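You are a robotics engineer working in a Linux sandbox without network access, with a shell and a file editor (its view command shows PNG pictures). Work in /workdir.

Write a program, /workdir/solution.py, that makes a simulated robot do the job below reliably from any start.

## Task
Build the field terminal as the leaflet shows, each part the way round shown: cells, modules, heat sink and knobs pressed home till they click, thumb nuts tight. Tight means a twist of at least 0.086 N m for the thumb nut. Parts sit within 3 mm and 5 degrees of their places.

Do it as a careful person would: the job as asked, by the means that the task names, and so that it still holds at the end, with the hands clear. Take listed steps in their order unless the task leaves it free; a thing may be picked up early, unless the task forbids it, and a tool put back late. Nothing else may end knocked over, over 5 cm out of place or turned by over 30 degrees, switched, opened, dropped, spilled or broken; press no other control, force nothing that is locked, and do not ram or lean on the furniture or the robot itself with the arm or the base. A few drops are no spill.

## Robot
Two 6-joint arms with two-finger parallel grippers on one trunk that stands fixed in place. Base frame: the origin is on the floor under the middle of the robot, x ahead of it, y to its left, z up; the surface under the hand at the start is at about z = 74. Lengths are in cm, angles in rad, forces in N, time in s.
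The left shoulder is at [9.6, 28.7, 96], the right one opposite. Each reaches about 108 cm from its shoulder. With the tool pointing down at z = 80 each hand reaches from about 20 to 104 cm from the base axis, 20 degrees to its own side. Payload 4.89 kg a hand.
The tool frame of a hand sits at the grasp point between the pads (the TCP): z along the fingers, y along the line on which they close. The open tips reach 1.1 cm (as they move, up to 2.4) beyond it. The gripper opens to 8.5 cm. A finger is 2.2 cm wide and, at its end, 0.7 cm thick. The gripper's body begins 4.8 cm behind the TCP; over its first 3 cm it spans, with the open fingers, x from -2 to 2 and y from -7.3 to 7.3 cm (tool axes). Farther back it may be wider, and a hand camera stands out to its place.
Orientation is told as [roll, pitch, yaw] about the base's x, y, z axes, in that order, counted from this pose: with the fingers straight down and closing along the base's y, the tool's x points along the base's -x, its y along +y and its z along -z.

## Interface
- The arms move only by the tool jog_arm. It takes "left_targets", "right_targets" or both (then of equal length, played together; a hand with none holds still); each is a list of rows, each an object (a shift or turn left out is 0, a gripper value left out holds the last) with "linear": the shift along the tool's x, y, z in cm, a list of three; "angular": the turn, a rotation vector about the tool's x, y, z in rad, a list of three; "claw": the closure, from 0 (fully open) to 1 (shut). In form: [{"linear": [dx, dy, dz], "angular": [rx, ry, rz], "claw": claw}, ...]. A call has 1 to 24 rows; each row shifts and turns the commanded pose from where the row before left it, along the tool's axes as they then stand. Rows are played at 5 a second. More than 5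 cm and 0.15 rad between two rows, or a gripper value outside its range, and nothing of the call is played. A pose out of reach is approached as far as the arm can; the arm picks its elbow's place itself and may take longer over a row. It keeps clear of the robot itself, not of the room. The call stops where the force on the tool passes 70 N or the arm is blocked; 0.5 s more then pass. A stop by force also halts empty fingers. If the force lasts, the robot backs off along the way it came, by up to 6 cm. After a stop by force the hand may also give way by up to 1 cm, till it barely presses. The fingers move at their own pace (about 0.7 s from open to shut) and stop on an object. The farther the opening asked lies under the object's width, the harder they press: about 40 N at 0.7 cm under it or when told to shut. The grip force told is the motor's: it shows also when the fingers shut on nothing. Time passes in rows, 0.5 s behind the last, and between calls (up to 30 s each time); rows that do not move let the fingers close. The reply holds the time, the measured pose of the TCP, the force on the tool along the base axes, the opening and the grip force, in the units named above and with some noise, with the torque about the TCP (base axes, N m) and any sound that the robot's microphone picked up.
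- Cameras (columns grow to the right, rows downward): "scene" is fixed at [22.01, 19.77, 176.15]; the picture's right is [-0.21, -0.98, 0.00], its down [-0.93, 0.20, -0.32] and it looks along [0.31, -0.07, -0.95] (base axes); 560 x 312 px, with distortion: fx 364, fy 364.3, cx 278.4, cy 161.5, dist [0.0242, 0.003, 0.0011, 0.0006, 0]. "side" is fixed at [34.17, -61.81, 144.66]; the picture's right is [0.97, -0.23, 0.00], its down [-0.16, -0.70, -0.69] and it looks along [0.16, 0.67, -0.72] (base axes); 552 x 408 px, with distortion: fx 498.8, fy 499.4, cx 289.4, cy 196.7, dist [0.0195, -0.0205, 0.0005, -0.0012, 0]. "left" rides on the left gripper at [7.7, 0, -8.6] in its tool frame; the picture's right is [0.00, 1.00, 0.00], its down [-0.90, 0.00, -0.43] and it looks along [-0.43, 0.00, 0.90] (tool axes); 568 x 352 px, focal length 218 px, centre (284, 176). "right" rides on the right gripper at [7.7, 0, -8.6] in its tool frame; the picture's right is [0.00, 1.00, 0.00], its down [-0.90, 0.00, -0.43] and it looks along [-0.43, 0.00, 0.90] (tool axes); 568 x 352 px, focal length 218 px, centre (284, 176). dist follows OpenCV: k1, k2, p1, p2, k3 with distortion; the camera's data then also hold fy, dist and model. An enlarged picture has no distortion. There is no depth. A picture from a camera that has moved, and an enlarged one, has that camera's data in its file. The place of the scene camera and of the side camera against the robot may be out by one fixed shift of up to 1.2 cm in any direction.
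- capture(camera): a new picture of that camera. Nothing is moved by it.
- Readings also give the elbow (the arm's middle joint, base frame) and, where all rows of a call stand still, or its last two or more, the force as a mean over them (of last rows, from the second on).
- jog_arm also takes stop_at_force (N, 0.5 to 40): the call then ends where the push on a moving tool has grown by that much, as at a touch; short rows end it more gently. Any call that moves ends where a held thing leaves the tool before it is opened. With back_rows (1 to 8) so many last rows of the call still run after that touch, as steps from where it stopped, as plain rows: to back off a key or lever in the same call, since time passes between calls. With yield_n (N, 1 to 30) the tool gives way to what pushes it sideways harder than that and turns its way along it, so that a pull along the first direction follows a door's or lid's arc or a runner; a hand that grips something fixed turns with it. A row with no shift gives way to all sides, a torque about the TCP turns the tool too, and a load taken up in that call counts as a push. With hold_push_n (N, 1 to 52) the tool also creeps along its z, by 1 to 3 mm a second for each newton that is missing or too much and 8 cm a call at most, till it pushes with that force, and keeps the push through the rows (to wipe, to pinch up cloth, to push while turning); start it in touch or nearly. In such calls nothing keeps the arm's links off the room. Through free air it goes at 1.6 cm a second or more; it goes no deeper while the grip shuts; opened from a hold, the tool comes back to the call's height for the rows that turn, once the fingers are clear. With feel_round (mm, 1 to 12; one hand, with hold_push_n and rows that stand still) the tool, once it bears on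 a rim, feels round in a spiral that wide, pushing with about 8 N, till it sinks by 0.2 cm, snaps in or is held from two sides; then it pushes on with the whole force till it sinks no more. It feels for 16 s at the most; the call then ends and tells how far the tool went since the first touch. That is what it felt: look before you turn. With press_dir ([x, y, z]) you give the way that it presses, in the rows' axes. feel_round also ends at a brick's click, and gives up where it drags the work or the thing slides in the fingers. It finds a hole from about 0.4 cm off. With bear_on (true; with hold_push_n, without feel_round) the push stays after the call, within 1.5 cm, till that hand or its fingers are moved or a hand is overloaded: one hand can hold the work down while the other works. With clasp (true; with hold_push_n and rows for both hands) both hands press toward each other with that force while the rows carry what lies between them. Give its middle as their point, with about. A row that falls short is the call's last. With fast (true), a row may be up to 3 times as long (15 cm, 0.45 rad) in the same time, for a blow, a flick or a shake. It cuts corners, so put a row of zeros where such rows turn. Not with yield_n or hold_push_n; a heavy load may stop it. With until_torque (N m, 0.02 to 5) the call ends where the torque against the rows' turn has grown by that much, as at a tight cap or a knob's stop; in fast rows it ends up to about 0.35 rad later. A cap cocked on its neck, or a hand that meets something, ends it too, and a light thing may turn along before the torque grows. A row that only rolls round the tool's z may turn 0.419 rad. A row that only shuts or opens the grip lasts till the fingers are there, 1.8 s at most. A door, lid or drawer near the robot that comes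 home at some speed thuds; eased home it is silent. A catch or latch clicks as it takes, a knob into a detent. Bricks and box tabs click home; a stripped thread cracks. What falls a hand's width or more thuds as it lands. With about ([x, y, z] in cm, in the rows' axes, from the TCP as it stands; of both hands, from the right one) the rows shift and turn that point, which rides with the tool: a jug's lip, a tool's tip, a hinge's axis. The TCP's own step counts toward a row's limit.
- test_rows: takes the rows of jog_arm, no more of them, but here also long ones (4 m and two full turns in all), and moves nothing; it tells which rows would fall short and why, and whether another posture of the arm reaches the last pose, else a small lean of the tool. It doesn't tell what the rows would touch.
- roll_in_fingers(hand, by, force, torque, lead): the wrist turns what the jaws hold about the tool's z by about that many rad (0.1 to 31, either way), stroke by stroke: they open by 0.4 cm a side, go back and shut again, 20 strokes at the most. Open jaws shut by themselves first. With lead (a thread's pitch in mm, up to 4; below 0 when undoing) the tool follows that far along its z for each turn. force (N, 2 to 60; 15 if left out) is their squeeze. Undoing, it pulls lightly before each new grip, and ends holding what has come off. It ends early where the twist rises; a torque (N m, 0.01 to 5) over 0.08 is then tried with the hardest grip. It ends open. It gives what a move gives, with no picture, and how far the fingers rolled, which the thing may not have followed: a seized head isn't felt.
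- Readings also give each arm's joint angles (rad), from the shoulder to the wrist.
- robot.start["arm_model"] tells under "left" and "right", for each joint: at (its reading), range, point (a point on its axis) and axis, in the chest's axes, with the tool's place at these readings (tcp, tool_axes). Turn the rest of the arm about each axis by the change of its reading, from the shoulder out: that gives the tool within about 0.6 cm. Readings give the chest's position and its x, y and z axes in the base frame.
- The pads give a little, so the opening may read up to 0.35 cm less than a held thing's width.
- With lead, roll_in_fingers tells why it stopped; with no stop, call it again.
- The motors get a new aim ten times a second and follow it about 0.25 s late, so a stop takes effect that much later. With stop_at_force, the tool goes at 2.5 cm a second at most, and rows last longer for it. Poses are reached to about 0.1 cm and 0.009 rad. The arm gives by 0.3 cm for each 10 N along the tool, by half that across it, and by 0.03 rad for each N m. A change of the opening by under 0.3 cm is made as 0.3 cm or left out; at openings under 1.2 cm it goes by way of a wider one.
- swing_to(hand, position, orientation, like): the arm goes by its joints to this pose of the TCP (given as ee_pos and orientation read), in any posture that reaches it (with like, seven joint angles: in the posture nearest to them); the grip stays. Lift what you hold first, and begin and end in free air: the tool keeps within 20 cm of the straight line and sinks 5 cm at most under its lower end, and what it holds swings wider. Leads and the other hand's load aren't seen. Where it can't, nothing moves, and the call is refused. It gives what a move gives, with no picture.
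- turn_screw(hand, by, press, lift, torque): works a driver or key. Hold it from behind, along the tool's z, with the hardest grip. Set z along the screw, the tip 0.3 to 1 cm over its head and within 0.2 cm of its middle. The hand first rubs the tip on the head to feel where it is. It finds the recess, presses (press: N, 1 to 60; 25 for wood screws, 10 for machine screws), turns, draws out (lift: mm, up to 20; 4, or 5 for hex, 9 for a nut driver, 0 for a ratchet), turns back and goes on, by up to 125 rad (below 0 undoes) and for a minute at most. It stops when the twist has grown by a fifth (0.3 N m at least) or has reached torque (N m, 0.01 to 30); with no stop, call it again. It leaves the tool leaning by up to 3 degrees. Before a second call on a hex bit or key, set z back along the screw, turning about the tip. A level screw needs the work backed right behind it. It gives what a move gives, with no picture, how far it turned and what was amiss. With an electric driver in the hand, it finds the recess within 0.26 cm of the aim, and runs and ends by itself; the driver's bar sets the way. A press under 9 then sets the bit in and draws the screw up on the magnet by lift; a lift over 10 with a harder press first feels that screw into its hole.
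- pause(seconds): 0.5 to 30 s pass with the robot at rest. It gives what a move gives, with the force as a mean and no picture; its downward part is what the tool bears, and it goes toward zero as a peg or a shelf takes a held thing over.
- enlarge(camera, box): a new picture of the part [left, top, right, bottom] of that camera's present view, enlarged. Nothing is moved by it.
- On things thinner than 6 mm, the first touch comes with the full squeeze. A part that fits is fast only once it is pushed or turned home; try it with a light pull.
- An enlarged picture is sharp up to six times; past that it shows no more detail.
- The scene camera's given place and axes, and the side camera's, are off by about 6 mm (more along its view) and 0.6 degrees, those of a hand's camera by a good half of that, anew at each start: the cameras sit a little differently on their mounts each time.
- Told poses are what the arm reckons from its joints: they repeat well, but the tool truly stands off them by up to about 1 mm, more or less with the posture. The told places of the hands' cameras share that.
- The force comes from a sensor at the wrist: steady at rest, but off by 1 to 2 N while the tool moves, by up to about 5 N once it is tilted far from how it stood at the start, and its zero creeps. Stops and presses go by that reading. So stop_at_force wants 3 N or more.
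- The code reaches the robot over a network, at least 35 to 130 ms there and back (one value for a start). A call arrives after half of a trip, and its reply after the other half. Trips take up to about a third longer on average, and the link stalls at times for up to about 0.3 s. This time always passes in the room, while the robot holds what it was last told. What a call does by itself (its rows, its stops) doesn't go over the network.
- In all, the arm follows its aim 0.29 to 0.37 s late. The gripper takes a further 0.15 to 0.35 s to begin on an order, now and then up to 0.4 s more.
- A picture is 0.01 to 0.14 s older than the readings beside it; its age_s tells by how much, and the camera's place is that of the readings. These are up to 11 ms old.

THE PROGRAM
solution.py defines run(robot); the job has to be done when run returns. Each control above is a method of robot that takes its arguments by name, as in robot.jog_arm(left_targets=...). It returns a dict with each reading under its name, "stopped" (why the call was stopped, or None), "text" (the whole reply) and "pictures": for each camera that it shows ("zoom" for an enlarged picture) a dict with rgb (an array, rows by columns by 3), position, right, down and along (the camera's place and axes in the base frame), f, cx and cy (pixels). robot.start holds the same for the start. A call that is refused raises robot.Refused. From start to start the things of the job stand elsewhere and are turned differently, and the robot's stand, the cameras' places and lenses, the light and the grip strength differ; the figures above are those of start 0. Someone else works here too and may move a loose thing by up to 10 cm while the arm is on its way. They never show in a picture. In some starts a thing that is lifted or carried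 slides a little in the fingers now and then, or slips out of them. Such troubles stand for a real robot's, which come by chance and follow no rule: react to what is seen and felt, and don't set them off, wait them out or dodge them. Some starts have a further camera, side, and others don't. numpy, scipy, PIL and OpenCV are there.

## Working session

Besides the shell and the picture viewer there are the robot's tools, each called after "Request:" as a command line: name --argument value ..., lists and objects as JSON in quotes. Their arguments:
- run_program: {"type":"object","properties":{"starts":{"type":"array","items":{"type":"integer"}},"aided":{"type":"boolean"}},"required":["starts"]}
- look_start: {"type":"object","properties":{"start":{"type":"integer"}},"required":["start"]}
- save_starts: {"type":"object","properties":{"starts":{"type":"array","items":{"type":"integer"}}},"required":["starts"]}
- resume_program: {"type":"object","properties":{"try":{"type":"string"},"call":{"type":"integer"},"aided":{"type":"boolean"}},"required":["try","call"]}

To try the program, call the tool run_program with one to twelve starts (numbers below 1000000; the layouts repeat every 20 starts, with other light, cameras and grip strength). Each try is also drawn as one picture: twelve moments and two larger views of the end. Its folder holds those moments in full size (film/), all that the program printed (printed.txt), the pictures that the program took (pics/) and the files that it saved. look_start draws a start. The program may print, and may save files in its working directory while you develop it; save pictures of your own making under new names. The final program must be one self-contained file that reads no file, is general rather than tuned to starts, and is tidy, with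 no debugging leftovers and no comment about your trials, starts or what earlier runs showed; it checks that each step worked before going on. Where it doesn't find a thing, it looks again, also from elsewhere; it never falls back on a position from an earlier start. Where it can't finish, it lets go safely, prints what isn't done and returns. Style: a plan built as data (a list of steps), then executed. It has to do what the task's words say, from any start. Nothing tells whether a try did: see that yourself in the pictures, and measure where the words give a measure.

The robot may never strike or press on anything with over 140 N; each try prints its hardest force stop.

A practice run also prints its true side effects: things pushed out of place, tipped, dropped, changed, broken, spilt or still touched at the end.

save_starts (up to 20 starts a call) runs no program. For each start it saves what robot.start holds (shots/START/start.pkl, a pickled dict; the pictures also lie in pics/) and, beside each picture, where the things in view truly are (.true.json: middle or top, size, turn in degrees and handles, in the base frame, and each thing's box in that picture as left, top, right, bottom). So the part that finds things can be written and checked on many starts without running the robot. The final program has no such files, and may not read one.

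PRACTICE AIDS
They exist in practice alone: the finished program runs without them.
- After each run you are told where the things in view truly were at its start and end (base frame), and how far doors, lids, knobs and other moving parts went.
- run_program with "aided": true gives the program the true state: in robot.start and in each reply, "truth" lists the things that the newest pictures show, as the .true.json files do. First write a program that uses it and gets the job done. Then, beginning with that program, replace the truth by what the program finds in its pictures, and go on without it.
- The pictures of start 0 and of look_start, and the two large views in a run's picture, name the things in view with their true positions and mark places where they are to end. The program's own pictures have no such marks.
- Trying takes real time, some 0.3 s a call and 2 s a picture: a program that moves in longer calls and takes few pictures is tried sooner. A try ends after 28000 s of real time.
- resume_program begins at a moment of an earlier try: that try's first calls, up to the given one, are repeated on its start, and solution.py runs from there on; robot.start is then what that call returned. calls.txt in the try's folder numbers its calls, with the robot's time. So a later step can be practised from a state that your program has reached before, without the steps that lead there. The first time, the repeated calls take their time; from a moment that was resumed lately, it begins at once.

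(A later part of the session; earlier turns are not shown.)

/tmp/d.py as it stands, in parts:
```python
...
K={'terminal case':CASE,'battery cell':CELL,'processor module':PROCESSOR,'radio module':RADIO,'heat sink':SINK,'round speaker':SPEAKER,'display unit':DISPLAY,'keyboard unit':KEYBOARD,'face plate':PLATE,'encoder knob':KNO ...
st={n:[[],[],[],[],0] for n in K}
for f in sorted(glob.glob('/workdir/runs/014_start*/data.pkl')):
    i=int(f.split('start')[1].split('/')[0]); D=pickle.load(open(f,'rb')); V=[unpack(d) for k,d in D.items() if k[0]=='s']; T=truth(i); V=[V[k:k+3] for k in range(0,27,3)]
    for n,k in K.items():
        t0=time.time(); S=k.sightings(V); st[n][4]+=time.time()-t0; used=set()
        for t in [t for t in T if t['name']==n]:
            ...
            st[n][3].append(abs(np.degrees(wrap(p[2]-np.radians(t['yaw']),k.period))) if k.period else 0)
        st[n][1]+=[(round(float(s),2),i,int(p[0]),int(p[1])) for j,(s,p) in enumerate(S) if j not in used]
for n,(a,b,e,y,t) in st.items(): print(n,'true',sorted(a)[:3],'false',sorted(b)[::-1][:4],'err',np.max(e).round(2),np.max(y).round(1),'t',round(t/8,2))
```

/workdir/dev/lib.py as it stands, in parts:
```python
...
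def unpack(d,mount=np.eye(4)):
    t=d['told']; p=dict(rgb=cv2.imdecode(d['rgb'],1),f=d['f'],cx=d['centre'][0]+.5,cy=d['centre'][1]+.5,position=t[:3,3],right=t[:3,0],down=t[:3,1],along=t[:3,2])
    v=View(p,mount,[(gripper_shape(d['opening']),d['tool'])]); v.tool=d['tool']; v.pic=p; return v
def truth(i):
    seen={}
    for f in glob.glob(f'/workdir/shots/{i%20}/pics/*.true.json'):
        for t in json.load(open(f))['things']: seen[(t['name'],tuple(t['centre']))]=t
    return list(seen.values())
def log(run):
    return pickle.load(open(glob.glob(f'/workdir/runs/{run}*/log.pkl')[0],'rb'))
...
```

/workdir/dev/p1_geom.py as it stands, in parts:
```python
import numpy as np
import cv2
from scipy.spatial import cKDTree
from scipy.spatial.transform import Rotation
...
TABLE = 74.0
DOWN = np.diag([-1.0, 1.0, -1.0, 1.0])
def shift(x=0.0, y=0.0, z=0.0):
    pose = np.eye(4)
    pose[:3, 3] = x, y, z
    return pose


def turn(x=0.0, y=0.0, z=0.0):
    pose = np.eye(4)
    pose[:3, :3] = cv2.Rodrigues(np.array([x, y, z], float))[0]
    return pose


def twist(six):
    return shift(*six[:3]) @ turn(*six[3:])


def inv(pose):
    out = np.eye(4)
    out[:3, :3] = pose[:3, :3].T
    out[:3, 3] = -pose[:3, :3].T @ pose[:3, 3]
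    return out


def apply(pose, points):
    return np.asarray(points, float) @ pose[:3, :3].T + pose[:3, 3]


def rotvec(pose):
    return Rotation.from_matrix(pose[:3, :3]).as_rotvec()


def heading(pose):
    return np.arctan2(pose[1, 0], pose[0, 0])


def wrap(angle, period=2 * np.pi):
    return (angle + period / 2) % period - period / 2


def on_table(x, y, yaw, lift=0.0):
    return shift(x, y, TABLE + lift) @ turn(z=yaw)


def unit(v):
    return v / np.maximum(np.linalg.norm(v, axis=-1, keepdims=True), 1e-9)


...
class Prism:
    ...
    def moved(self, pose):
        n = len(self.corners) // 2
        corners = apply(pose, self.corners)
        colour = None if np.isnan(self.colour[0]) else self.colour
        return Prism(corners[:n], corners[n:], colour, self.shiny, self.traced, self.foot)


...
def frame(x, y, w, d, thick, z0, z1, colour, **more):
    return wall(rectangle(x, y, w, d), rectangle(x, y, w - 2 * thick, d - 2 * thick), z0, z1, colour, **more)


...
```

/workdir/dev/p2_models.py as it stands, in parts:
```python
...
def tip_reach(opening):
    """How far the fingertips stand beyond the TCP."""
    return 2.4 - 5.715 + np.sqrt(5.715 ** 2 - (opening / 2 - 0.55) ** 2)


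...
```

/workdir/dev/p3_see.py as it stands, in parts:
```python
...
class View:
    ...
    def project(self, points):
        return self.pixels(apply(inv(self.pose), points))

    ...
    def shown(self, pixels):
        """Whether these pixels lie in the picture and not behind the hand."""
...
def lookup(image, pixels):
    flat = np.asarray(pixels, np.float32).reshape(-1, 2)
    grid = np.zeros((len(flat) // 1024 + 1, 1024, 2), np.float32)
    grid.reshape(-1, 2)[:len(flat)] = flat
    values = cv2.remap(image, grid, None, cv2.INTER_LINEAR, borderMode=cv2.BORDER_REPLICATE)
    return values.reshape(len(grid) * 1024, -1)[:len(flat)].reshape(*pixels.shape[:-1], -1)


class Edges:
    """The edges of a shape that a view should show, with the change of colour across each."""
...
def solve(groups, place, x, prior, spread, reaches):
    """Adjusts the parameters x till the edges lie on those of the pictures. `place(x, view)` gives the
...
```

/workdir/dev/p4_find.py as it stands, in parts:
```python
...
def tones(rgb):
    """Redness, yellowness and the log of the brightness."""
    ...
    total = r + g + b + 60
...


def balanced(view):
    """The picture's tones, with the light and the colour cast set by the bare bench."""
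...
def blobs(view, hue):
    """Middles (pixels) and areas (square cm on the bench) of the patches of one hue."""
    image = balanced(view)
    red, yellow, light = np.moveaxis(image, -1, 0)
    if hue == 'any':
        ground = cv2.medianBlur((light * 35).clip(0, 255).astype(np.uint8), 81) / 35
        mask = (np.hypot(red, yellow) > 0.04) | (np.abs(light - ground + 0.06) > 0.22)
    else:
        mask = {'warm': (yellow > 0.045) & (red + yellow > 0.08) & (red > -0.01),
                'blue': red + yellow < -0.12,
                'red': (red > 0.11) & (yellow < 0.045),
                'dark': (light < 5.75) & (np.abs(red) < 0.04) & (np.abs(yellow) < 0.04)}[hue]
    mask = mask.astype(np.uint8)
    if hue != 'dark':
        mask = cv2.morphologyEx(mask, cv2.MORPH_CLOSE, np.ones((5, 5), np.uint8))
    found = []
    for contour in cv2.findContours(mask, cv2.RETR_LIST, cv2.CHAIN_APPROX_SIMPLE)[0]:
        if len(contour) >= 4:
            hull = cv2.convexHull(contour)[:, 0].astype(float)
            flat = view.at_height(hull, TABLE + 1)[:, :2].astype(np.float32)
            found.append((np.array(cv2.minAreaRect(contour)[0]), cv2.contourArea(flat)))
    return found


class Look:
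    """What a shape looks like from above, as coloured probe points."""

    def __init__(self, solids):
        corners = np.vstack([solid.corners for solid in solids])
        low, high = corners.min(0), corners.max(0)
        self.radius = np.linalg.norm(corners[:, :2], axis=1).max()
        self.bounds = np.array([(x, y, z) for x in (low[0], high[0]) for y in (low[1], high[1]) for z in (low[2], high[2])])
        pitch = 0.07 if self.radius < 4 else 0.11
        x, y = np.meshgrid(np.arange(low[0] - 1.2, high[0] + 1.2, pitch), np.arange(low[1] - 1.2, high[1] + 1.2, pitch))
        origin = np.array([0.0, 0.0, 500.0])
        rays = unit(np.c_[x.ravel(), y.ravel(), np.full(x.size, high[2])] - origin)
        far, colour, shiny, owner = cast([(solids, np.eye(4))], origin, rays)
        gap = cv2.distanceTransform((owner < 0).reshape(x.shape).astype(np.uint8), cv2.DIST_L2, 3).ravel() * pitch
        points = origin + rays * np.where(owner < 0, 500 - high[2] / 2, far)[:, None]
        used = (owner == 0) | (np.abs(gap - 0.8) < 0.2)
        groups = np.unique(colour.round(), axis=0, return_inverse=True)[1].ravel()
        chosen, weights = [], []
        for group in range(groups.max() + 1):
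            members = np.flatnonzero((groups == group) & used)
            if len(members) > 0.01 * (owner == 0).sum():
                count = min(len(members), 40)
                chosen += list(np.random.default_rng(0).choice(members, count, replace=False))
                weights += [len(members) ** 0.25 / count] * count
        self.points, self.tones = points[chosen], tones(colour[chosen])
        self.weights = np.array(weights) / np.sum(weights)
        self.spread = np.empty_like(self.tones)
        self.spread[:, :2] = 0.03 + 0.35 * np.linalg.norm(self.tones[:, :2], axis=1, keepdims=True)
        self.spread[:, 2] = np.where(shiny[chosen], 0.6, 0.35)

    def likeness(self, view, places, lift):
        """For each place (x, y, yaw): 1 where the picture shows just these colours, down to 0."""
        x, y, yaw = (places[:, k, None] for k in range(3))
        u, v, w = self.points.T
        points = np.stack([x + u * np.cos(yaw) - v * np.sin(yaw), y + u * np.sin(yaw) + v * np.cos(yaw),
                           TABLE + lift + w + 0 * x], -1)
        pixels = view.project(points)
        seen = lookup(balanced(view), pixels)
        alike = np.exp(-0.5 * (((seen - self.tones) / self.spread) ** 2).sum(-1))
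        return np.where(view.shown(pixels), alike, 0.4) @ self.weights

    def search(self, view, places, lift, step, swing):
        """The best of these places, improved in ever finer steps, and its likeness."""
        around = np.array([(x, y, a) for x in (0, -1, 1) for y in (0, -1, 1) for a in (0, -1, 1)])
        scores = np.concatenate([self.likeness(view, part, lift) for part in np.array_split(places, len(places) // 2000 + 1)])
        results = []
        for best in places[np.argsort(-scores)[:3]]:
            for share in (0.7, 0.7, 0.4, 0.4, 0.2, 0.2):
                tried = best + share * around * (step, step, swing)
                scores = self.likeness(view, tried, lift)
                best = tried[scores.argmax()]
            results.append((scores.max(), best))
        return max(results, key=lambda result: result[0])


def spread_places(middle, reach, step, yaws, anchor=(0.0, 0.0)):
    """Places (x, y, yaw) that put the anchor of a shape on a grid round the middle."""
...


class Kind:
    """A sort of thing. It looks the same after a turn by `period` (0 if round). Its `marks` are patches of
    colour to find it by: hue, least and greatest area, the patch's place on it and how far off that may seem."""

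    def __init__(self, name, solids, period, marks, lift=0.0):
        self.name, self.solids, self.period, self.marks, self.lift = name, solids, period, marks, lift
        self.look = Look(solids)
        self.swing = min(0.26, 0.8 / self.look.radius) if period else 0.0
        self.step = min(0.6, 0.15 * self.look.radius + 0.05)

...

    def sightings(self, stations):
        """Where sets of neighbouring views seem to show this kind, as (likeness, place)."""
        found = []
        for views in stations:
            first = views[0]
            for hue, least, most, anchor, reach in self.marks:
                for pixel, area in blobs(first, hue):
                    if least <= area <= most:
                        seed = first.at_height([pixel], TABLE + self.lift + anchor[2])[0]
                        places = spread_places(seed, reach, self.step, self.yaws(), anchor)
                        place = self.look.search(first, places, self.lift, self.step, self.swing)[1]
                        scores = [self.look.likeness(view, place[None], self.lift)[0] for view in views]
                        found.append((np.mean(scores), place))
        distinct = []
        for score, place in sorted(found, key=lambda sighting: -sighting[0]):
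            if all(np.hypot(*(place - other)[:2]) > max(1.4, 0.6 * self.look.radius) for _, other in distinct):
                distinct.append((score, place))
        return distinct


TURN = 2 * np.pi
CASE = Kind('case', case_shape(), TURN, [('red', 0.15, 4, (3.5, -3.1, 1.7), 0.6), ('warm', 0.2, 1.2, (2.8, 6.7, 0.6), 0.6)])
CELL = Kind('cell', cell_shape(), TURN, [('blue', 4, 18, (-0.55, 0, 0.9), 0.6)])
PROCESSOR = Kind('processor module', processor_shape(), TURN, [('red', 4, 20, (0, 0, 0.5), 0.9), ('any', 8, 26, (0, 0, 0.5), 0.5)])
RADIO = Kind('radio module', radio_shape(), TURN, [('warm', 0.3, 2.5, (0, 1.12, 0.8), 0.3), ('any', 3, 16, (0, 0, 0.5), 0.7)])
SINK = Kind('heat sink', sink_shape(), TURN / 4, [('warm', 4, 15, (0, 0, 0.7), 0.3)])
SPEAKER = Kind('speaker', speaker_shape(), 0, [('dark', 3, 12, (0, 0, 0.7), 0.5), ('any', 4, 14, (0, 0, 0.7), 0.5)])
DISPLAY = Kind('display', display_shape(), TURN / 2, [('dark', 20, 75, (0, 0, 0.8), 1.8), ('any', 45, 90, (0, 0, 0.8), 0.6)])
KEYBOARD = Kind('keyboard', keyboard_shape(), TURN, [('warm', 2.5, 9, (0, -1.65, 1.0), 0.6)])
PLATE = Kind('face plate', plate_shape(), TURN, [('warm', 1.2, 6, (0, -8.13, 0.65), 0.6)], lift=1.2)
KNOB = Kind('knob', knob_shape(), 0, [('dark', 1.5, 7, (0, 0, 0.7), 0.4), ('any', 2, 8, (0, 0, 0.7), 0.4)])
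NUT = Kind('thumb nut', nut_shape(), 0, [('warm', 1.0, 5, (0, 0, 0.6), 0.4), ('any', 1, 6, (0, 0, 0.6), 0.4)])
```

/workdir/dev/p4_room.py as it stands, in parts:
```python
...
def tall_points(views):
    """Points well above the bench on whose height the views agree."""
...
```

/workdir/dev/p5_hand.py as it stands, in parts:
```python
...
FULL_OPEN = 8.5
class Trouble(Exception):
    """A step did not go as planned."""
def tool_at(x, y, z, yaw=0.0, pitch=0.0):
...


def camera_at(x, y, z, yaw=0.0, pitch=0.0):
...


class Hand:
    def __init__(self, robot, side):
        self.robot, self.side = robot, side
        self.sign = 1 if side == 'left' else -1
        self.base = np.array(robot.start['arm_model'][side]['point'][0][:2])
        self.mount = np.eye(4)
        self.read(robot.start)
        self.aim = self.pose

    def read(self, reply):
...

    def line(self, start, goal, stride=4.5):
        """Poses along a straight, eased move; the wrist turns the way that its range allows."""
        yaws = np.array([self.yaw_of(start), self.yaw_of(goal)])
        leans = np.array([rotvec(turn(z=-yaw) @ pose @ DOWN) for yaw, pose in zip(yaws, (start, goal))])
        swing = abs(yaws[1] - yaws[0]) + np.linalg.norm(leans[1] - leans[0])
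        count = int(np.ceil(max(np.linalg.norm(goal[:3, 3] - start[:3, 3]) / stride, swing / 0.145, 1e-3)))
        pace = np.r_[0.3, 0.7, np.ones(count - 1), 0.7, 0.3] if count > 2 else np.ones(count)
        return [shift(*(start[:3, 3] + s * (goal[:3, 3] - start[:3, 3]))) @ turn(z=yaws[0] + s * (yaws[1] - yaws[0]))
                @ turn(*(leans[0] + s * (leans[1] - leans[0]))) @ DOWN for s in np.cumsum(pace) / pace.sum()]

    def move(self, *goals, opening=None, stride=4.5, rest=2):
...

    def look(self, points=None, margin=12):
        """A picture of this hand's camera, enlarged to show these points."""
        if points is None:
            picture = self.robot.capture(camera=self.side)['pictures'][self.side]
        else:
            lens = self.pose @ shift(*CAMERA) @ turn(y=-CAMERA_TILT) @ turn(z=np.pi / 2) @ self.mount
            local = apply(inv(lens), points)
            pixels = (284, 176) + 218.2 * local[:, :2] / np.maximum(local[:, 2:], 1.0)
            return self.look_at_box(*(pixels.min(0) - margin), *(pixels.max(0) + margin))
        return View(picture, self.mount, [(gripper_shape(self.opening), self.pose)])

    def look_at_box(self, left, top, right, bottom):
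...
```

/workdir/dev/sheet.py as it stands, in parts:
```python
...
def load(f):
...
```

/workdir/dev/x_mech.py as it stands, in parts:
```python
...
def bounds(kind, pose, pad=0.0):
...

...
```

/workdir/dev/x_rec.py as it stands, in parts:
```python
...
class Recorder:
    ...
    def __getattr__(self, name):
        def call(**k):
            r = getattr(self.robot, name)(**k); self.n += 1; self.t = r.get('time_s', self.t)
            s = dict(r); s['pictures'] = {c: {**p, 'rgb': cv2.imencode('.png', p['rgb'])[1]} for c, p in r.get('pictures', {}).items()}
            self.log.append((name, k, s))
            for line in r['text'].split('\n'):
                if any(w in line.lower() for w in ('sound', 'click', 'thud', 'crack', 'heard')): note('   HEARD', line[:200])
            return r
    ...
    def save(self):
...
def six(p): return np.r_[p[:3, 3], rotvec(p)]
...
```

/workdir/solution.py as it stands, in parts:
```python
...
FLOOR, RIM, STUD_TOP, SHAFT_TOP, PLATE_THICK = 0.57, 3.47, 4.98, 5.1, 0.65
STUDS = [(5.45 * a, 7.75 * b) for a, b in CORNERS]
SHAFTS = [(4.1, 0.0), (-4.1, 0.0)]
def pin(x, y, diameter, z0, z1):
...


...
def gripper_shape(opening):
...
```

View /tmp/a.jpg

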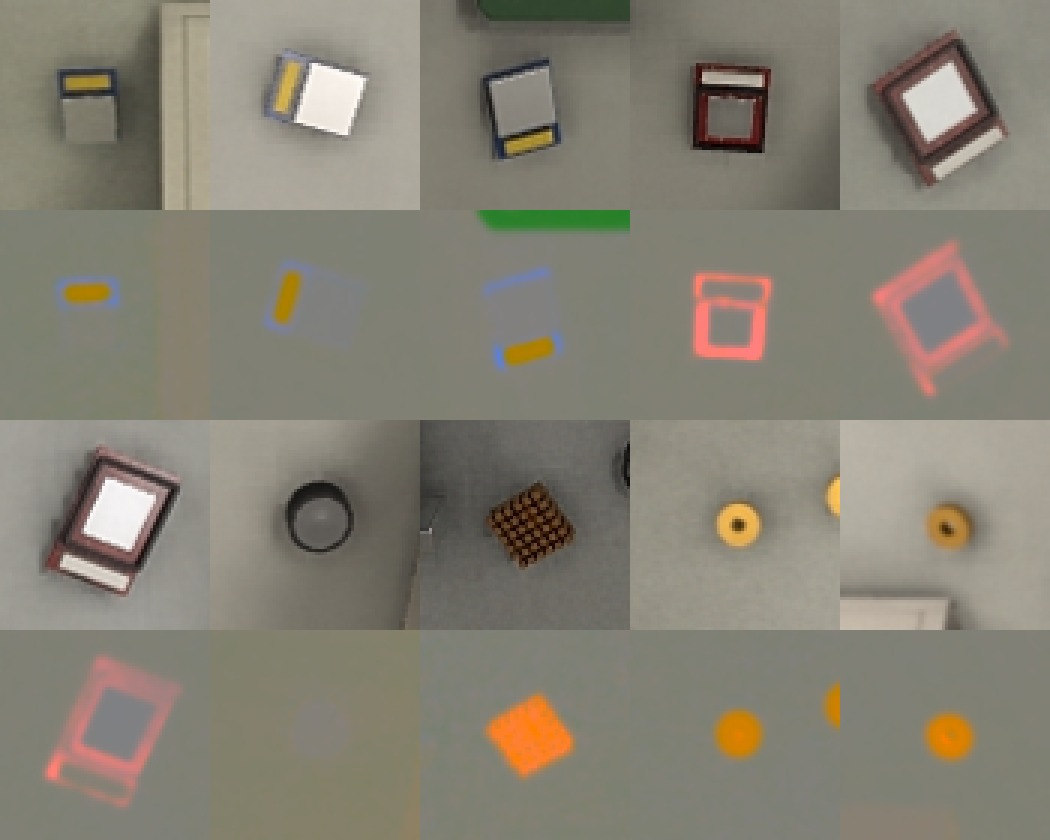

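```bash
cd /workdir; python3 - <<'E'
s=open('dev/p4_find.py').read()
a=s.index("        groups = np.unique(colour.round()"); b=s.index("    def search(self, view, places")
s=s[:a]+'''        groups = np.unique(colour.round(), axis=0, return_inverse=True)[1].ravel()
        members = [np.flatnonzero((groups == group) & used) for group in range(groups.max() + 1)]
        members = [m for m in members if len(m) > 0.01 * (owner == 0).sum()]
        chosen = np.concatenate([np.random.default_rng(0).choice(m, PROBES, replace=len(m) < PROBES) for m in members])
        self.weights = np.array([len(m) ** 0.25 for m in members])
        self.weights /= self.weights.sum()
        self.points, self.tones = points[chosen], tones(colour[chosen])
        self.vivid = np.hypot(*self.tones[:, :2].T)
        self.hue = unit(self.tones[:, :2] + 1e-6)
        self.leeway = np.where(shiny[chosen], 0.7, np.where(self.vivid > 0.1, 0.6, 0.35))

    def likeness(self, view, places, lift):
        """For each place (x, y, yaw): 1 where the picture shows just these colours, down to 0."""
        x, y, yaw = (places[:, k, None] for k in range(3))
        u, v, w = self.points.T
        points = np.stack([x + u * np.cos(yaw) - v * np.sin(yaw), y + u * np.sin(yaw) + v * np.cos(yaw),
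                           TABLE + lift + w + 0 * x], -1)
        pixels = view.project(points)
        red, yellow, light = np.moveaxis(lookup(balanced(view), pixels), -1, 0)
        along, across = red * self.hue[:, 0] + yellow * self.hue[:, 1], yellow * self.hue[:, 0] - red * self.hue[:, 1]
        pale = along - np.clip(along, 0.55 * self.vivid, 1.4 * self.vivid)
        miss = (pale / (0.025 + 0.1 * self.vivid)) ** 2 + (across / (0.03 + 0.25 * self.vivid)) ** 2
        alike = np.exp(-0.5 * (miss + ((light - self.tones[:, 2]) / self.leeway) ** 2))
        alike = np.where(view.shown(pixels), alike, 0.3).reshape(len(places), -1, PROBES).mean(2)
        return np.exp(np.log(0.95 * alike + 0.05) @ self.weights)

'''+s[b:]
s=s.replace("class Look:","PROBES = 32\n\n\nclass Look:").replace("& (red > -0.01)","& (red > -0.15 * yellow)")
open('dev/p4_find.py','w').write(s)
s=open('/tmp/d.py').read()
s=s.replace("if j not in used]","if j not in used and all(np.hypot(*(p[:2]-t['centre'][:2]))>2.6 for t in T if t['name']==n)]").replace("<1.8]","<2.6]")
s=s.replace("014_start*","01[4]_start*/data.pkl')+glob.glob('/workdir/runs/008_start*").replace("V=[V[k:k+3] for k in range(0,27,3)]","V=[V[k:k+3] for k in range(0,27,3)] if len(V)>9 else [[v] for v in V]; i+=100*(len(V[0])==1)").replace("t/8","t/20")
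open('/tmp/d.py','w').write(s)
E
python3 /tmp/d.py
```

```text
load 0.7373430728912354
terminal case true [(0.7, 8), (0.7, 15), (0.7, 107)] false [(0.48, 115, 77, -3), (0.48, 15, 77, -3), (0.47, 114, 96, -6), (0.47, 107, 54, 9)] err 0.71 1.1 t 3.31
battery cell true [(0.86, 8), (0.89, 108), (0.9, 0)] false [(0.6, 112, 100, 23), (0.58, 107, 102, 16), (0.55, 105, 106, 7), (0.55, 104, 98, 8)] err 1.03 2.0 t 0.34
processor module true [(0.43, 12), (0.43, 112), (0.45, 104)] false [(0.47, 104, 58, -56), (0.46, 115, 104, 13), (0.45, 110, 65, -19), (0.45, 107, 62, 56)] err 1.0 99.3 t 0.66
radio module true [(0.53, 8), (0.53, 108), (0.59, 104)] false [(0.69, 109, 66, -23), (0.55, 109, 61, -7), (0.52, 115, 66, 29), (0.52, 114, 66, -20)] err 2.48 179.4 t 1.95
heat sink true [(0.84, 15), (0.84, 115), (0.9, 17)] false [(0.86, 115, 103, -5), (0.86, 113, 102, 2), (0.86, 112, 90, 14), (0.86, 111, 97, -5)] err 0.64 6.2 t 0.16
round speaker true [(0.7, 3), (0.74, 8), (0.76, 106)] false [(0.69, 104, 95, 68), (0.68, 111, 76, 11), (0.68, 107, 75, 18), (0.68, 107, 41, 15)] err 0.94 0 t 0.75
display unit true [(0.77, 3), (0.77, 111), (0.78, 8)] false [(0.75, 110, 52, 31), (0.75, 108, 52, 30), (0.73, 110, 59, -22), (0.72, 111, 52, 31)] err 0.73 9.2 t 0.65
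keyboard unit true [(0.74, 8), (0.75, 108), (0.78, 14)] false [(0.55, 114, 56, 0), (0.55, 105, 97, 2), (0.54, 113, 104, 3), (0.53, 110, 98, -4)] err 1.09 2.0 t 0.4
face plate true [(0.6, 8), (0.6, 14), (0.6, 114)] false [(0.44, 109, 89, -2), (0.42, 105, 91, -8), (0.41, 112, 50, 33), (0.41, 111, 55, -1)] err 0.97 1.7 t 0.86
encoder knob true [(0.78, 8), (0.79, 14), (0.8, 17)] false [(0.94, 106, 90, 6), (0.93, 107, 93, 13), (0.9, 109, 97, 14), (0.9, 104, 89, 7)] err 1.04 0 t 1.15
thumb nut true [(0.72, 111), (0.73, 113), (0.77, 14)] false [(0.68, 113, 82, -4), (0.65, 107, 70, -21), (0.64, 111, 95, -12), (0.64, 109, 95, 1)] err 1.12 0 t 1.03
```

```bash
cd /workdir; python3 - <<'E'
s=open('dev/p4_find.py').read()
s=s.replace("""        self.points, self.tones = points[chosen], tones(colour[chosen])
""","""        soft = cv2.GaussianBlur(colour.reshape(*x.shape, 3), (0, 0), 0.08 / pitch).reshape(-1, 3)
        self.points, self.tones = points[chosen], tones(soft[chosen])
""")
s=s.replace("0.55 * self.vivid, 1.4 * self.vivid","(0.55 - 0.5 * self.glare) * self.vivid, 1.4 * self.vivid")
s=s.replace("""        alike = np.exp(-0.5 * (miss + ((light - self.tones[:, 2]) / self.leeway) ** 2))
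""","""        lighter = light - self.tones[:, 2]
        alike = np.exp(-0.5 * (miss + (lighter / (self.leeway + self.glare * (lighter > 0))) ** 2))
""")
s=s.replace("    def __init__(self, solids):\n        corners = np.vstack([solid.corners for solid in solids])\n","    def __init__(self, solids, glare):\n        self.glare = glare\n        corners = np.vstack([solid.corners for solid in solids])\n")
s=s.replace("def __init__(self, name, solids, period, marks, lift=0.0):","def __init__(self, name, solids, period, marks, lift=0.0, glare=0.0):").replace("Look(solids)","Look(solids, glare)")
s=s.replace("('any', 8, 26, (0, 0, 0.5), 0.5)])","('any', 8, 26, (0, 0, 0.5), 0.5)], glare=0.5)").replace("('any', 3, 16, (0, 0, 0.5), 0.7)])","('any', 3, 16, (0, 0, 0.5), 0.7)], glare=0.3)")
open('dev/p4_find.py','w').write(s)
s=open('/tmp/d.py').read()
s=s.replace("for n,k in K.items():\n","for n,k in [(n,k) for n,k in K.items() if len(sys.argv)<2 or n[:4] in sys.argv]:\n").replace("in st.items(): print","in st.items():\n  if a: print")
open('/tmp/d.py','w').write(s)
E
python3 /tmp/d.py proc radi roun enco thum
```

```text
load 0.5137543678283691
processor module true [(0.88, 1), (0.92, 17), (0.93, 12)] false [(0.7, 108, 89, 59), (0.7, 108, 64, -51), (0.7, 108, 62, -51), (0.7, 106, 95, -63)] err 0.66 3.1 t 1.0
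radio module true [(0.75, 8), (0.76, 108), (0.77, 110)] false [(0.71, 104, 77, 28), (0.7, 111, 58, 26), (0.69, 115, 67, 28), (0.69, 115, 65, 30)] err 2.47 177.9 t 1.96
round speaker true [(0.76, 3), (0.89, 0), (0.89, 14)] false [(0.76, 111, 78, -15), (0.75, 113, 77, -44), (0.75, 106, 90, 14), (0.75, 106, 69, -19)] err 0.89 0 t 0.74
encoder knob true [(0.84, 1), (0.84, 8), (0.84, 8)] false [(0.88, 107, 93, 14), (0.88, 106, 90, 6), (0.86, 104, 89, 7), (0.85, 112, 91, 19)] err 1.19 0 t 1.18
thumb nut true [(0.8, 111), (0.81, 113), (0.83, 107)] false [(0.71, 113, 82, -4), (0.7, 109, 95, 1), (0.7, 106, 88, -6), (0.69, 113, 100, -4)] err 1.11 0 t 1.05
```

```bash
cd /workdir; sed -i 's/^from scipy.spatial import cKDTree/from scipy import ndimage\nfrom scipy.spatial import cKDTree/' dev/p1_geom.py; cat >> dev/p4_room.py <<'E'


def hand_balls(opening):
    """The gripper, its camera and the wrist as balls (x, y, z, radius) in the tool frame."""
    tip, y = tip_reach(opening), opening / 2
    elbow = -6.2 - 0.3 * opening
    finger = [(-0.55, y + 0.6, tip - 0.6, 0.7), (0.55, y + 0.6, tip - 0.6, 0.7), (0, y + 0.9, tip - 2.3, 1.2),
              (0, y + 1.9, tip - 4.8, 1.4), (0, y / 2 + 4.2, (tip - 5 + elbow) / 2, 1.0), (0, 5.6 + 0.1 * y, elbow, 1.1),
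              (0, y / 2 + 1, -5, 2.0)]
    body = [(0, 0, -9, 3.4), (0, 0, -13, 3.9), (7.7, 0, -10.5, 2.4), (4.5, 0, -12, 2.2), (-3.8, 0, -10.7, 2.1),
            (0, 0, -18, 4.3), (0, 0, -25, 5.5)]
    return np.array(finger + [(x, -y, z, r) for x, y, z, r in finger] + body)


class Skyline:
    """How far a point is from the columns under the tall points."""
    CORNER, CELL, COUNT = np.array([10.0, -80.0, TABLE]), 0.7, (160, 230, 56)

    def __init__(self, points):
        tops = np.full(self.COUNT[:2], -1)
        cells = np.round((points - self.CORNER) / self.CELL).astype(int)
        cells = cells[((cells >= 0) & (cells < self.COUNT)).all(1)]
        np.maximum.at(tops, (cells[:, 0], cells[:, 1]), cells[:, 2])
        tops = ndimage.grey_closing(tops, size=7)
        tops[0, 0] = 0
        self.gaps = self.CELL * ndimage.distance_transform_edt(np.arange(self.COUNT[2]) > tops[..., None]).astype(np.float32)

    def gap(self, points):
        cells = np.moveaxis((points - self.CORNER) / self.CELL, -1, 0)
        return ndimage.map_coordinates(self.gaps, cells, order=1, mode='nearest')


def box_gap(points, pose, bounds):
    local = apply(inv(pose), points)
    return np.linalg.norm(np.maximum(np.maximum(bounds.min(0) - local, local - bounds.max(0)), 0), axis=-1)
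E
cat > /tmp/g.py <<'E'
import sys,time; sys.path.insert(0,'/workdir/dev')
from lib import *
Q=np.pi/2
K={'battery cell':(CELL,1.82,(0,2*Q),.6),'processor module':(PROCESSOR,3.2,(0,2*Q),.2),'radio module':(RADIO,2.4,(Q,-Q),.2),'heat sink':(SINK,2.6,(0,Q,2*Q,-Q),.45),'round speaker':(SPEAKER,2.6,np.arange(24)*Q/6,.65),'display unit':(DISPLAY,5.4,(0,2*Q),.2),'keyboard unit':(KEYBOARD,5.4,(0,2*Q),.2),'face plate':(PLATE,3.63,(0,2*Q),.3),'encoder knob':(KNOB,1.8,np.arange(24)*Q/6,.45),'thumb nut':(NUT,1.6,np.arange(24)*Q/6,.35),'terminal case':(CASE,0,(),0)}
s,L=log('010_start6'); print(np.array(s['arm_model']['right']['point']),s['arm_model']['right']['tcp'])
for i in (0,1,3,8,12,14,15,17):
    f=f'/tmp/tall{i}.npy'
    if not os.path.exists(f):
        D=pickle.load(open(f'/workdir/runs/014_start{i}/data.pkl','rb')); V=[unpack(d) for d in D.values()]
        np.save(f,np.vstack([tall_points(V[k:k+3]) for k in range(0,27,3)]))
    P=np.load(f); T=[(t,K[t['name']][0],on_table(*t['centre'][:2],np.radians(t['yaw']),K[t['name']][0].lift)) for t in truth(i)]
    for t,k,p in T: P=P[box_gap(P,p,k.look.bounds)>1.5]
    S=Skyline(P)
    for t,k,p in T:
        _,w,gs,tip=K[t['name']]
        if not len(gs): continue
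        B=hand_balls(w+1.2)
        def cl(g,lean):
            G=p@shift(z=tip+1.1*abs(np.sin(lean)))@turn(z=g)@turn(y=lean)@shift(z=tip_reach(w))@DOWN
            X=np.array([apply(shift(z=h)@G,B[:,:3]) for h in (0,2,5,8)])
            a=(S.gap(X)-B[:,3]).min(); b=min((box_gap(X,p2,k2.look.bounds)-B[:,3]).min() for t2,k2,p2 in T if t2 is not t)
            return round(float(min(a,b+.5)),1),round(float(a),1),round(float(b),1)
        best=max(cl(g,0) for g in gs)
        if best[0]<1.3: print(i,t['name'],t['centre'][:2],best,'lean',[max(cl(g,l) for g in gs)[0] for l in (-.5,-.25,.25,.5)],'other axis',max(cl(g+Q,0) for g in gs)[0])
E
python3 /tmp/g.py
```

```text
[[  6.   -42.     0.  ]
 [  2.99 -28.53   0.  ]
 [  2.99 -28.53   0.  ]
 [ 10.44 -40.29  42.24]
 [ 46.26 -32.27  28.47]
 [ 43.49 -19.88  28.47]
 [ 53.25 -17.69  18.48]] [53.26, -17.69, 4.28]
0 processor module [74.0, -7.7] (1.0, 1.0, 2.6) lean [1.6, 1.4, 1.4, 1.6] other axis 2.7
0 heat sink [70.8, -25.4] (0.1, 0.1, 3.9) lean [1.0, 1.0, 1.0, 1.2] other axis 0.1
0 thumb nut [71.3, 2.2] (1.0, 5.3, 0.5) lean [1.3, 1.3, 1.3, 1.7] other axis 1.0
1 processor module [92.7, -28.9] (-0.4, -0.4, 10.4) lean [1.3, 0.5, 0.5, 1.3] other axis 1.8
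3 round speaker [87.2, -21.9] (-0.0, -0.0, 16.0) lean [3.4, 1.4, 0.8, 1.1] other axis -0.0
3 heat sink [62.7, -25.5] (1.2, 1.2, 3.9) lean [3.4, 3.5, 2.4, 3.4] other axis 1.2
8 radio module [88.3, -30.2] (-1.7, -1.7, 6.3) lean [-1.2, -1.2, -1.2, -1.2] other axis -0.5
15 battery cell [82.7, 0.6] (-0.2, 3.1, -0.7) lean [0.8, 0.0, 0.0, 0.8] other axis 2.6
15 radio module [73.1, -39.5] (-1.1, -1.1, 7.2) lean [0.1, -0.8, -0.8, 0.1] other axis -0.2
17 battery cell [67.0, -12.2] (0.8, 12.0, 0.3) lean [1.0, 0.9, 0.9, 1.0] other axis 2.1
17 processor module [59.7, -12.8] (1.2, 20.0, 0.7) lean [2.4, 1.8, 1.8, 2.4] other axis 1.1
17 thumb nut [92.5, 26.0] (0.6, 0.6, 5.7) lean [3.4, 1.9, 1.4, 2.3] other axis 0.6
```

```bash
cd /workdir; python3 - <<'E'
s=open('/tmp/g.py').read()
s=s.replace("return round(float(min(a,b+.5)),1),round(float(a),1),round(float(b),1)","return round(float(min(a,b+.5)),1),int((S.gap(X)-B[:,3]).min(0).argmin())")
s=s[:s.index("        if best[0]<1.3")]+"""        if best[0]<0.3:
            print(i,t['name'],t['centre'][:2],t['yaw'])
            for g in (0,Q,2*Q,-Q): print('  ',round(np.degrees(wrap(g+heading(p)))),g in gs,[cl(g,l) for l in (-.5,-.25,0,.25,.5)])
            N=P[np.hypot(*(P[:,:2]-p[:2,3]).T)<9]
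            if i in(8,15) and k is RADIO: print(N[np.argsort(np.hypot(*(N[:,:2]-p[:2,3]).T))][:60:6].round(1).tolist())
"""
open('/tmp/g2.py','w').write(s)
E
python3 /tmp/g2.py | tail -n +8
```

```text
0 heat sink [70.8, -25.4] 144.0
   144 True [(-1.6, 14), (-1.1, 5), (-0.9, 5), (0.4, 2), (0.7, 1)]
   -126 True [(1.0, 16), (1.0, 0), (0.1, 3), (-1.1, 5), (-2.9, 14)]
   -36 True [(0.7, 7), (0.4, 9), (-0.9, 12), (-1.1, 12), (-1.6, 14)]
   54 True [(-2.9, 14), (-1.1, 12), (0.1, 16), (1.0, 8), (1.2, 8)]
1 processor module [92.7, -28.9] -4.0
   -4 True [(-0.3, 12), (0.2, 4), (-0.4, 5), (0.5, 4), (1.3, 3)]
   86 False [(0.9, 5), (1.3, 16), (1.8, 18), (-0.9, 18), (-2.1, 14)]
   176 True [(1.3, 10), (0.5, 11), (-0.4, 12), (0.2, 11), (-0.3, 5)]
   -94 False [(-2.4, 16), (-1.9, 16), (-0.6, 16), (1.9, 18), (0.9, 12)]
3 round speaker [87.2, -21.9] -148.0
   -148 True [(-0.6, 10), (-1.1, 10), (-1.1, 10), (-0.2, 10), (0.6, 9)]
   -58 True [(-3.2, 14), (-3.6, 15), (-2.1, 17), (-2.4, 16), (0.9, 16)]
   32 True [(-1.5, 16), (-0.2, 3), (-1.1, 3), (-1.1, 3), (-0.6, 3)]
   122 False [(3.3, 7), (1.3, 18), (-1.8, 18), (-3.6, 15), (-3.2, 14)]
8 radio module [88.3, -30.2] 92.0
   92 False [(1.1, 7), (0.9, 7), (-0.5, 14), (-1.9, 13), (-2.0, 14)]
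   -178 True [(-2.0, 13), (-2.0, 13), (-1.7, 13), (-1.2, 9), (-1.2, 9)]
   -88 False [(-2.0, 14), (-1.9, 6), (-0.5, 14), (0.9, 1), (1.1, 1)]
   2 True [(-1.2, 2), (-1.2, 2), (-1.7, 6), (-2.0, 6), (-2.0, 6)]
[[88.5, -27.899999618530273, 81.5999984741211], [87.5, -27.799999237060547, 80.0], [86.80000305175781, -27.799999237060547, 78.4000015258789], [90.30000305175781, -27.799999237060547, 84.4000015258789], [90.5, -27.899999618530273, 85.19999694824219], [90.80000305175781, -27.899999618530273, 86.0], [89.0999984741211, -26.799999237060547, 82.80000305175781], [87.0, -26.799999237060547, 78.80000305175781], [90.69999694824219, -27.0, 85.19999694824219], [85.5999984741211, -26.799999237060547, 76.80000305175781]]
15 battery cell [82.7, 0.6] -104.0
   -104 True [(0.8, 3), (0.0, 4), (-0.2, 3), (-0.3, 3), (-0.5, 3)]
   -14 False [(0.3, 0), (1.5, 0), (2.6, 2), (3.0, 18), (-0.1, 18)]
   76 True [(-0.5, 10), (-0.3, 10), (-0.2, 10), (0.0, 11), (0.8, 10)]
   166 False [(-2.4, 16), (-1.0, 16), (2.5, 16), (1.5, 8), (0.3, 8)]
15 radio module [73.1, -39.5] 146.0
   146 False [(-3.2, 14), (-2.4, 16), (-0.2, 16), (0.7, 16), (2.5, 8)]
   -124 True [(-1.4, 3), (-1.1, 5), (-1.1, 5), (-0.8, 4), (0.1, 4)]
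   -34 False [(2.5, 0), (2.2, 18), (-0.4, 18), (-1.6, 14), (-3.2, 14)]
   56 True [(0.1, 11), (-0.8, 11), (-1.1, 12), (-1.1, 12), (-1.4, 10)]
[[76.9000015258789, -40.29999923706055, 85.5999984741211], [77.0, -40.900001525878906, 85.19999694824219], [77.69999694824219, -39.599998474121094, 85.19999694824219], [76.9000015258789, -43.099998474121094, 82.0], [77.0999984741211, -43.5, 77.19999694824219], [77.0, -43.900001525878906, 82.0], [77.0, -44.20000076293945, 84.4000015258789], [76.69999694824219, -45.0, 76.80000305175781], [77.0, -45.29999923706055, 84.4000015258789], [80.80000305175781, -39.5, 85.19999694824219]]
```

```bash
cd /workdir; python3 - <<'E'
s=open('dev/p5_hand.py').read()
a=s.index("class Hand:"); b=s.index("    def line(self")
s=s[:a]+'''def raised(pose, by):
    return shift(z=by) @ pose


class Hand:
    def __init__(self, robot, side):
        self.robot, self.side = robot, side
        self.sign = 1 if side == 'left' else -1
        self.base = apply(shift(*robot.start['chest position']), robot.start['arm_model'][side]['point'][0])
        self.rest = tool_at(40, self.sign * 52, 106)
        self.mount = np.eye(4)
        self.load, self.sounds = None, []
        self.read(robot.start)
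        self.aim = self.pose

    def read(self, reply):
        self.pose = shift(*reply[self.side + '_ee_pos'])
        self.pose[:3, :3] = Rotation.from_euler('xyz', reply[self.side + '_orientation']).as_matrix() @ DOWN[:3, :3]
        self.force = np.array(reply[self.side + '_ft_force'])
        self.opening = reply[self.side + '_grip_width']
        self.squeeze = reply[self.side + '_gripper_force']
        self.stopped = reply['stopped']
        if reply.get('heard'):
            self.sounds.append(str(reply['heard']))

    def wrist_middle(self, place):
        """The yaw at which the last joint stands in the middle of its range."""
        out = (place - self.base)[:2]
        return np.arctan2(out[1], out[0]) + self.sign * np.arcsin(13.3 / max(np.linalg.norm(out), 14.0))

    def yaw_of(self, pose):
        middle = self.wrist_middle(pose[:3, 3])
        return middle + wrap(heading(pose @ DOWN) - middle)

    def wrist_spare(self, pose):
        return 3.05 - abs(self.yaw_of(pose) - self.wrist_middle(pose[:3, 3]))

    def reaches(self, pose):
        wrist = apply(pose, (0, 0, -24.2)) - self.base
        out = np.sqrt(max(wrist[0] ** 2 + wrist[1] ** 2 - 13.3 ** 2, 0))
        return out > 18 and np.hypot(out - 9.5, wrist[2]) < 81 and self.wrist_spare(pose) > 0

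    def play(self, poses, opening=None, rest=1, **options):
        """Plays one row for each pose and then `rest` still ones. False if the call was stopped."""
        poses = list(poses) + [poses[-1] if len(poses) else self.aim] * rest
        for first in range(0, len(poses), 24):
            rows, path = [], [self.aim] + poses[first:first + 24]
            for before, after in zip(path, path[1:]):
                step = inv(before) @ after
                rows.append({'linear': step[:3, 3].round(5).tolist(), 'angular': rotvec(step).round(6).tolist()})
            if opening is not None:
                rows[0]['claw'] = float(np.clip(1 - opening / FULL_OPEN, 0, 1))
            self.read(self.robot.jog_arm(**{self.side + '_targets': rows}, **options))
            self.aim = path[-1]
            if self.stopped or 'hold_push_n' in options:
                self.settle(0.0)
            if self.stopped:
                return False
        return True

    def settle(self, slack=0.2):
        """Takes the measured pose for the commanded one where the two have come apart."""
        self.aim = self.aim.copy()
        if np.linalg.norm((self.aim - self.pose)[:3, 3]) > slack:
            self.aim[:3, 3] = self.pose[:3, 3]
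        if np.linalg.norm(rotvec(self.aim @ inv(self.pose))) > 0.015:
            self.aim[:3, :3] = self.pose[:3, :3]

'''+s[b:]
s=s.replace('''    def look(self, points=None''','''    def feel(self, goal, force=8, stride=0.5, rest=0):
        """Moves gently towards the goal. False if something was touched on the way."""
        return self.play(self.line(self.aim, goal, stride), rest=rest, stop_at_force=force)

    def fingers(self, opening):
        self.play([], opening, rest=4)

    def clutter(self):
        return [(gripper_shape(self.opening), self.pose)]

    def look(self, points=None''')
s=s.replace("[(gripper_shape(self.opening), self.pose)])","self.clutter())")
open('dev/p5_hand.py','w').write(s)

s=open('dev/p3_see.py').read()
s+='''

def fit(views, solids, pose, spread, rounds, spacing, around=()):
    """The pose near the given one at which the solids suit the views, and the share of edges met.
    `spread` tells how far it may be off: along and about its own axes, through its middle."""
    middle = shift(*np.mean([solid.middle for solid in solids], axis=0))
    x = np.zeros(6)

    def placed(x):
        return pose @ middle @ twist(x) @ inv(middle)

    for reaches in rounds:
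        groups = [Edges(view, solids, placed(x), spacing, around) for view in views]
        x, share = solve(groups, lambda x, view: inv(view.pose) @ placed(x), x, np.zeros(6),
                         np.maximum(spread, 1e-4), reaches)
    return placed(x), share
'''
open('dev/p3_see.py','w').write(s)

s=open('dev/p4_find.py').read()
s=s.replace('''    def sightings(self, stations):
        """Where sets of neighbouring views seem to show this kind, as (likeness, place)."""''','''    def corners(self, pose, pad=0.0):
        bounds = self.look.bounds
        return apply(pose, bounds + pad * np.sign(bounds - bounds.mean(0)))

    def sightings(self, stations, hidden=lambda view, point: False):
        """Where sets of neighbouring views seem to show this kind, the likeliest first."""''')
s=s.replace('''                        places = spread_places(seed''','''                        if hidden(first, seed):
                            continue
                        places = spread_places(seed''')
s=s.replace("        return distinct\n","        return [Spot(self, on_table(*place, self.lift), score) for score, place in distinct]\n")
s=s.replace("class Kind:",'''@dataclass(eq=False)
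class Spot:
    """A place where a thing seems to lie."""
    kind: 'Kind'
    pose: np.ndarray
    score: float


class Kind:''')
open('dev/p4_find.py','w').write(s)
s=open('dev/p1_geom.py').read()
s=s.replace("import numpy as np\nimport cv2\n","from dataclasses import dataclass, replace\n\nimport cv2\nimport numpy as np\n")
open('dev/p1_geom.py','w').write(s)
E
cat > dev/p6_plan.py <<'E'
# ----------------------------------------------------------------------------
# The plan
# ----------------------------------------------------------------------------

@dataclass(frozen=True)
class Grip:
    """A way to hold a part: the tool's turn about the part's z, the part's width between the pads,
    the height of the fingertips over its underside, and the tool's lean about the closing line."""
    turn: float
    width: float
    tip: float
    offset: float = 0.0
    lean: float = 0.0

    def pose(self):
        corner = shift(x=-0.7 * np.sign(self.lean), z=self.tip + 1.1 * abs(np.sin(self.lean)))
        return shift(y=self.offset) @ turn(z=self.turn) @ corner @ turn(y=self.lean) @ shift(z=tip_reach(self.width)) @ DOWN


def grips(first, count, width, tip, offset=0.0):
    return [Grip(first + k * TURN / count, width, tip, offset) for k in range(count)]


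# For each kind: the grips with which it can be fitted, and further ones that only serve to move it.
GRIPS = {RADIO: (grips(TURN / 4, 2, 2.4, 0.17), grips(0, 2, 3.2, 0.17)),
         PROCESSOR: (grips(0, 2, 3.2, 0.17), grips(TURN / 4, 2, 4.2, 0.17)),
         CELL: (grips(0, 2, 1.82, 0.62), grips(TURN / 4, 2, 6.5, 0.4)),
         SPEAKER: (grips(0, 24, 2.6, 0.68), []),
         SINK: (grips(0, 4, 2.6, 0.45), []),
         DISPLAY: (grips(0, 2, 5.4, 0.2), []),
         KEYBOARD: (grips(0, 2, 5.4, 0.2), []),
         PLATE: (grips(0, 2, 3.7, 0.3, offset=0.085), []),
         KNOB: (grips(0, 24, 1.8, 0.4), []),
         NUT: (grips(0, 24, 1.57, 0.33), [])}


@dataclass(frozen=True)
class Step:
    """One part to fit. Its underside ends at `seat` in the case's frame, and meets its guides `entry` above
    that; `inside` above the seat it is surely in them. It is then laid down, clicked home or screwed tight."""
    name: str
    kind: Kind
    seat: tuple
    entry: float
    inside: float
    finish: str
    turns: tuple = (0.0,)
    roll: float = 0.0
    pin: float = 0.0


ANY_TURN = tuple(np.arange(12) * TURN / 12)
PLAN = [Step('radio module', RADIO, (2.8, 4.8, FLOOR), 0.37, 0.3, 'click'),
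        Step('processor module', PROCESSOR, (-2.3, 4.8, FLOOR), 0.37, 0.3, 'click'),
        Step('front cell', CELL, (0, -6.2, 0.66), 1.27, 0.75, 'click', roll=-0.3),
        Step('back cell', CELL, (0, -3.1, 0.66), 1.27, 0.75, 'click', roll=-0.2),
        Step('speaker', SPEAKER, (0, 0.3, FLOOR), 0.5, 0.2, 'lay', (TURN / 4, -TURN / 4)),
        Step('heat sink', SINK, (-1.99, 4.8, FLOOR + 0.74), 0.28, 0.24, 'click', tuple(np.arange(4) * TURN / 4)),
        Step('display', DISPLAY, (0, 4.1, 2.65), 0.5, 0.18, 'lay', (0, TURN / 2)),
        Step('keyboard', KEYBOARD, (0, -4.1, 2.65), 0.5, 0.18, 'lay'),
        Step('face plate', PLATE, (0, 0, RIM + 0.05), 1.6, 0.18, 'lay')]
PLAN += [Step(f'knob {n}', KNOB, (x, y, 4.25), SHAFT_TOP - 4.25, 0.45, 'click', ANY_TURN, pin=0.6)
         for n, (x, y) in enumerate(SHAFTS, 1)]
PLAN += [Step(f'thumb nut {n}', NUT, (x, y, 4.2), STUD_TOP - 4.2, 0.6, 'screw', ANY_TURN, pin=0.5)
         for n, (x, y) in enumerate(STUDS, 1)]
E
cat > dev/p7_bench.py <<'E'
# ----------------------------------------------------------------------------
# What is known of the bench, and free ways across it
# ----------------------------------------------------------------------------

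@dataclass(eq=False)
class Load:
    """A part between the fingers, and its pose in the tool frame."""
    kind: Kind
    grip: Grip
    pose: np.ndarray
    origin: np.ndarray


class Bench:
    def __init__(self):
        self.case, self.built = None, list(CASE.solids)
        self.wanted = [step.kind for step in PLAN]
        self.spots, self.views = [], []
        self.skyline = Skyline(np.zeros((0, 3)))

    def candidates(self, kind):
        return sorted((spot for spot in self.spots if spot.kind is kind), key=lambda spot: -spot.score)

    def loose(self):
        """The spots that most likely hold the parts still to be fitted."""
        return [spot for kind in set(self.wanted) for spot in self.candidates(kind)[:self.wanted.count(kind)]]

    def forget(self, kind, pose, reach=2.0):
        self.spots = [s for s in self.spots if s.kind is not kind or np.linalg.norm((s.pose - pose)[:2, 3]) > reach]

    def hidden(self, view, point):
        """Whether the case or something tall stands between the camera and this point."""
        ray = point + np.arange(0, 26, 0.4)[:, None] * unit(view.pose[:3, 3] - point)
        return self.skyline.gap(ray).min() < 0.2 or box_gap(ray, self.case, CASE.look.bounds * (1, 1, 0.7)).min() == 0

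    def take_stock(self, stations):
        """Finds the tall things and the loose parts in the views of a survey."""
        self.views = [views[0] for views in stations]
        tall = np.vstack([tall_points(views) for views in stations])
        self.skyline = Skyline(tall[(box_gap(tall, self.case, CASE.look.bounds) > 2) & (tall[:, 2] > TABLE + 3.2)])
        seen = [spot for kind in GRIPS if kind in self.wanted for spot in kind.sightings(stations, self.hidden)]
        seen = [spot for spot in seen if spot.score > 0.45]
        self.spots = []
        for spot in seen:
            rivals = [other.score for other in seen if other.kind is not spot.kind
                      and box_gap(spot.pose[:3, 3], other.pose, other.kind.look.bounds) < 0.3 + other.kind.lift]
            self.spots.append(replace(spot, score=spot.score - 2 * max([spot.score] + rivals) + 2 * spot.score))

    def clearance(self, poses, opening, load=None, ignore=None):
        """The least gap between the hand, at these poses, and the things on the bench."""
        balls = hand_balls(opening)
        if load:
            balls = np.vstack([balls, np.c_[load.kind.corners(load.pose), np.zeros(8)]])
        points = np.array([apply(pose, balls[:, :3]) for pose in poses])
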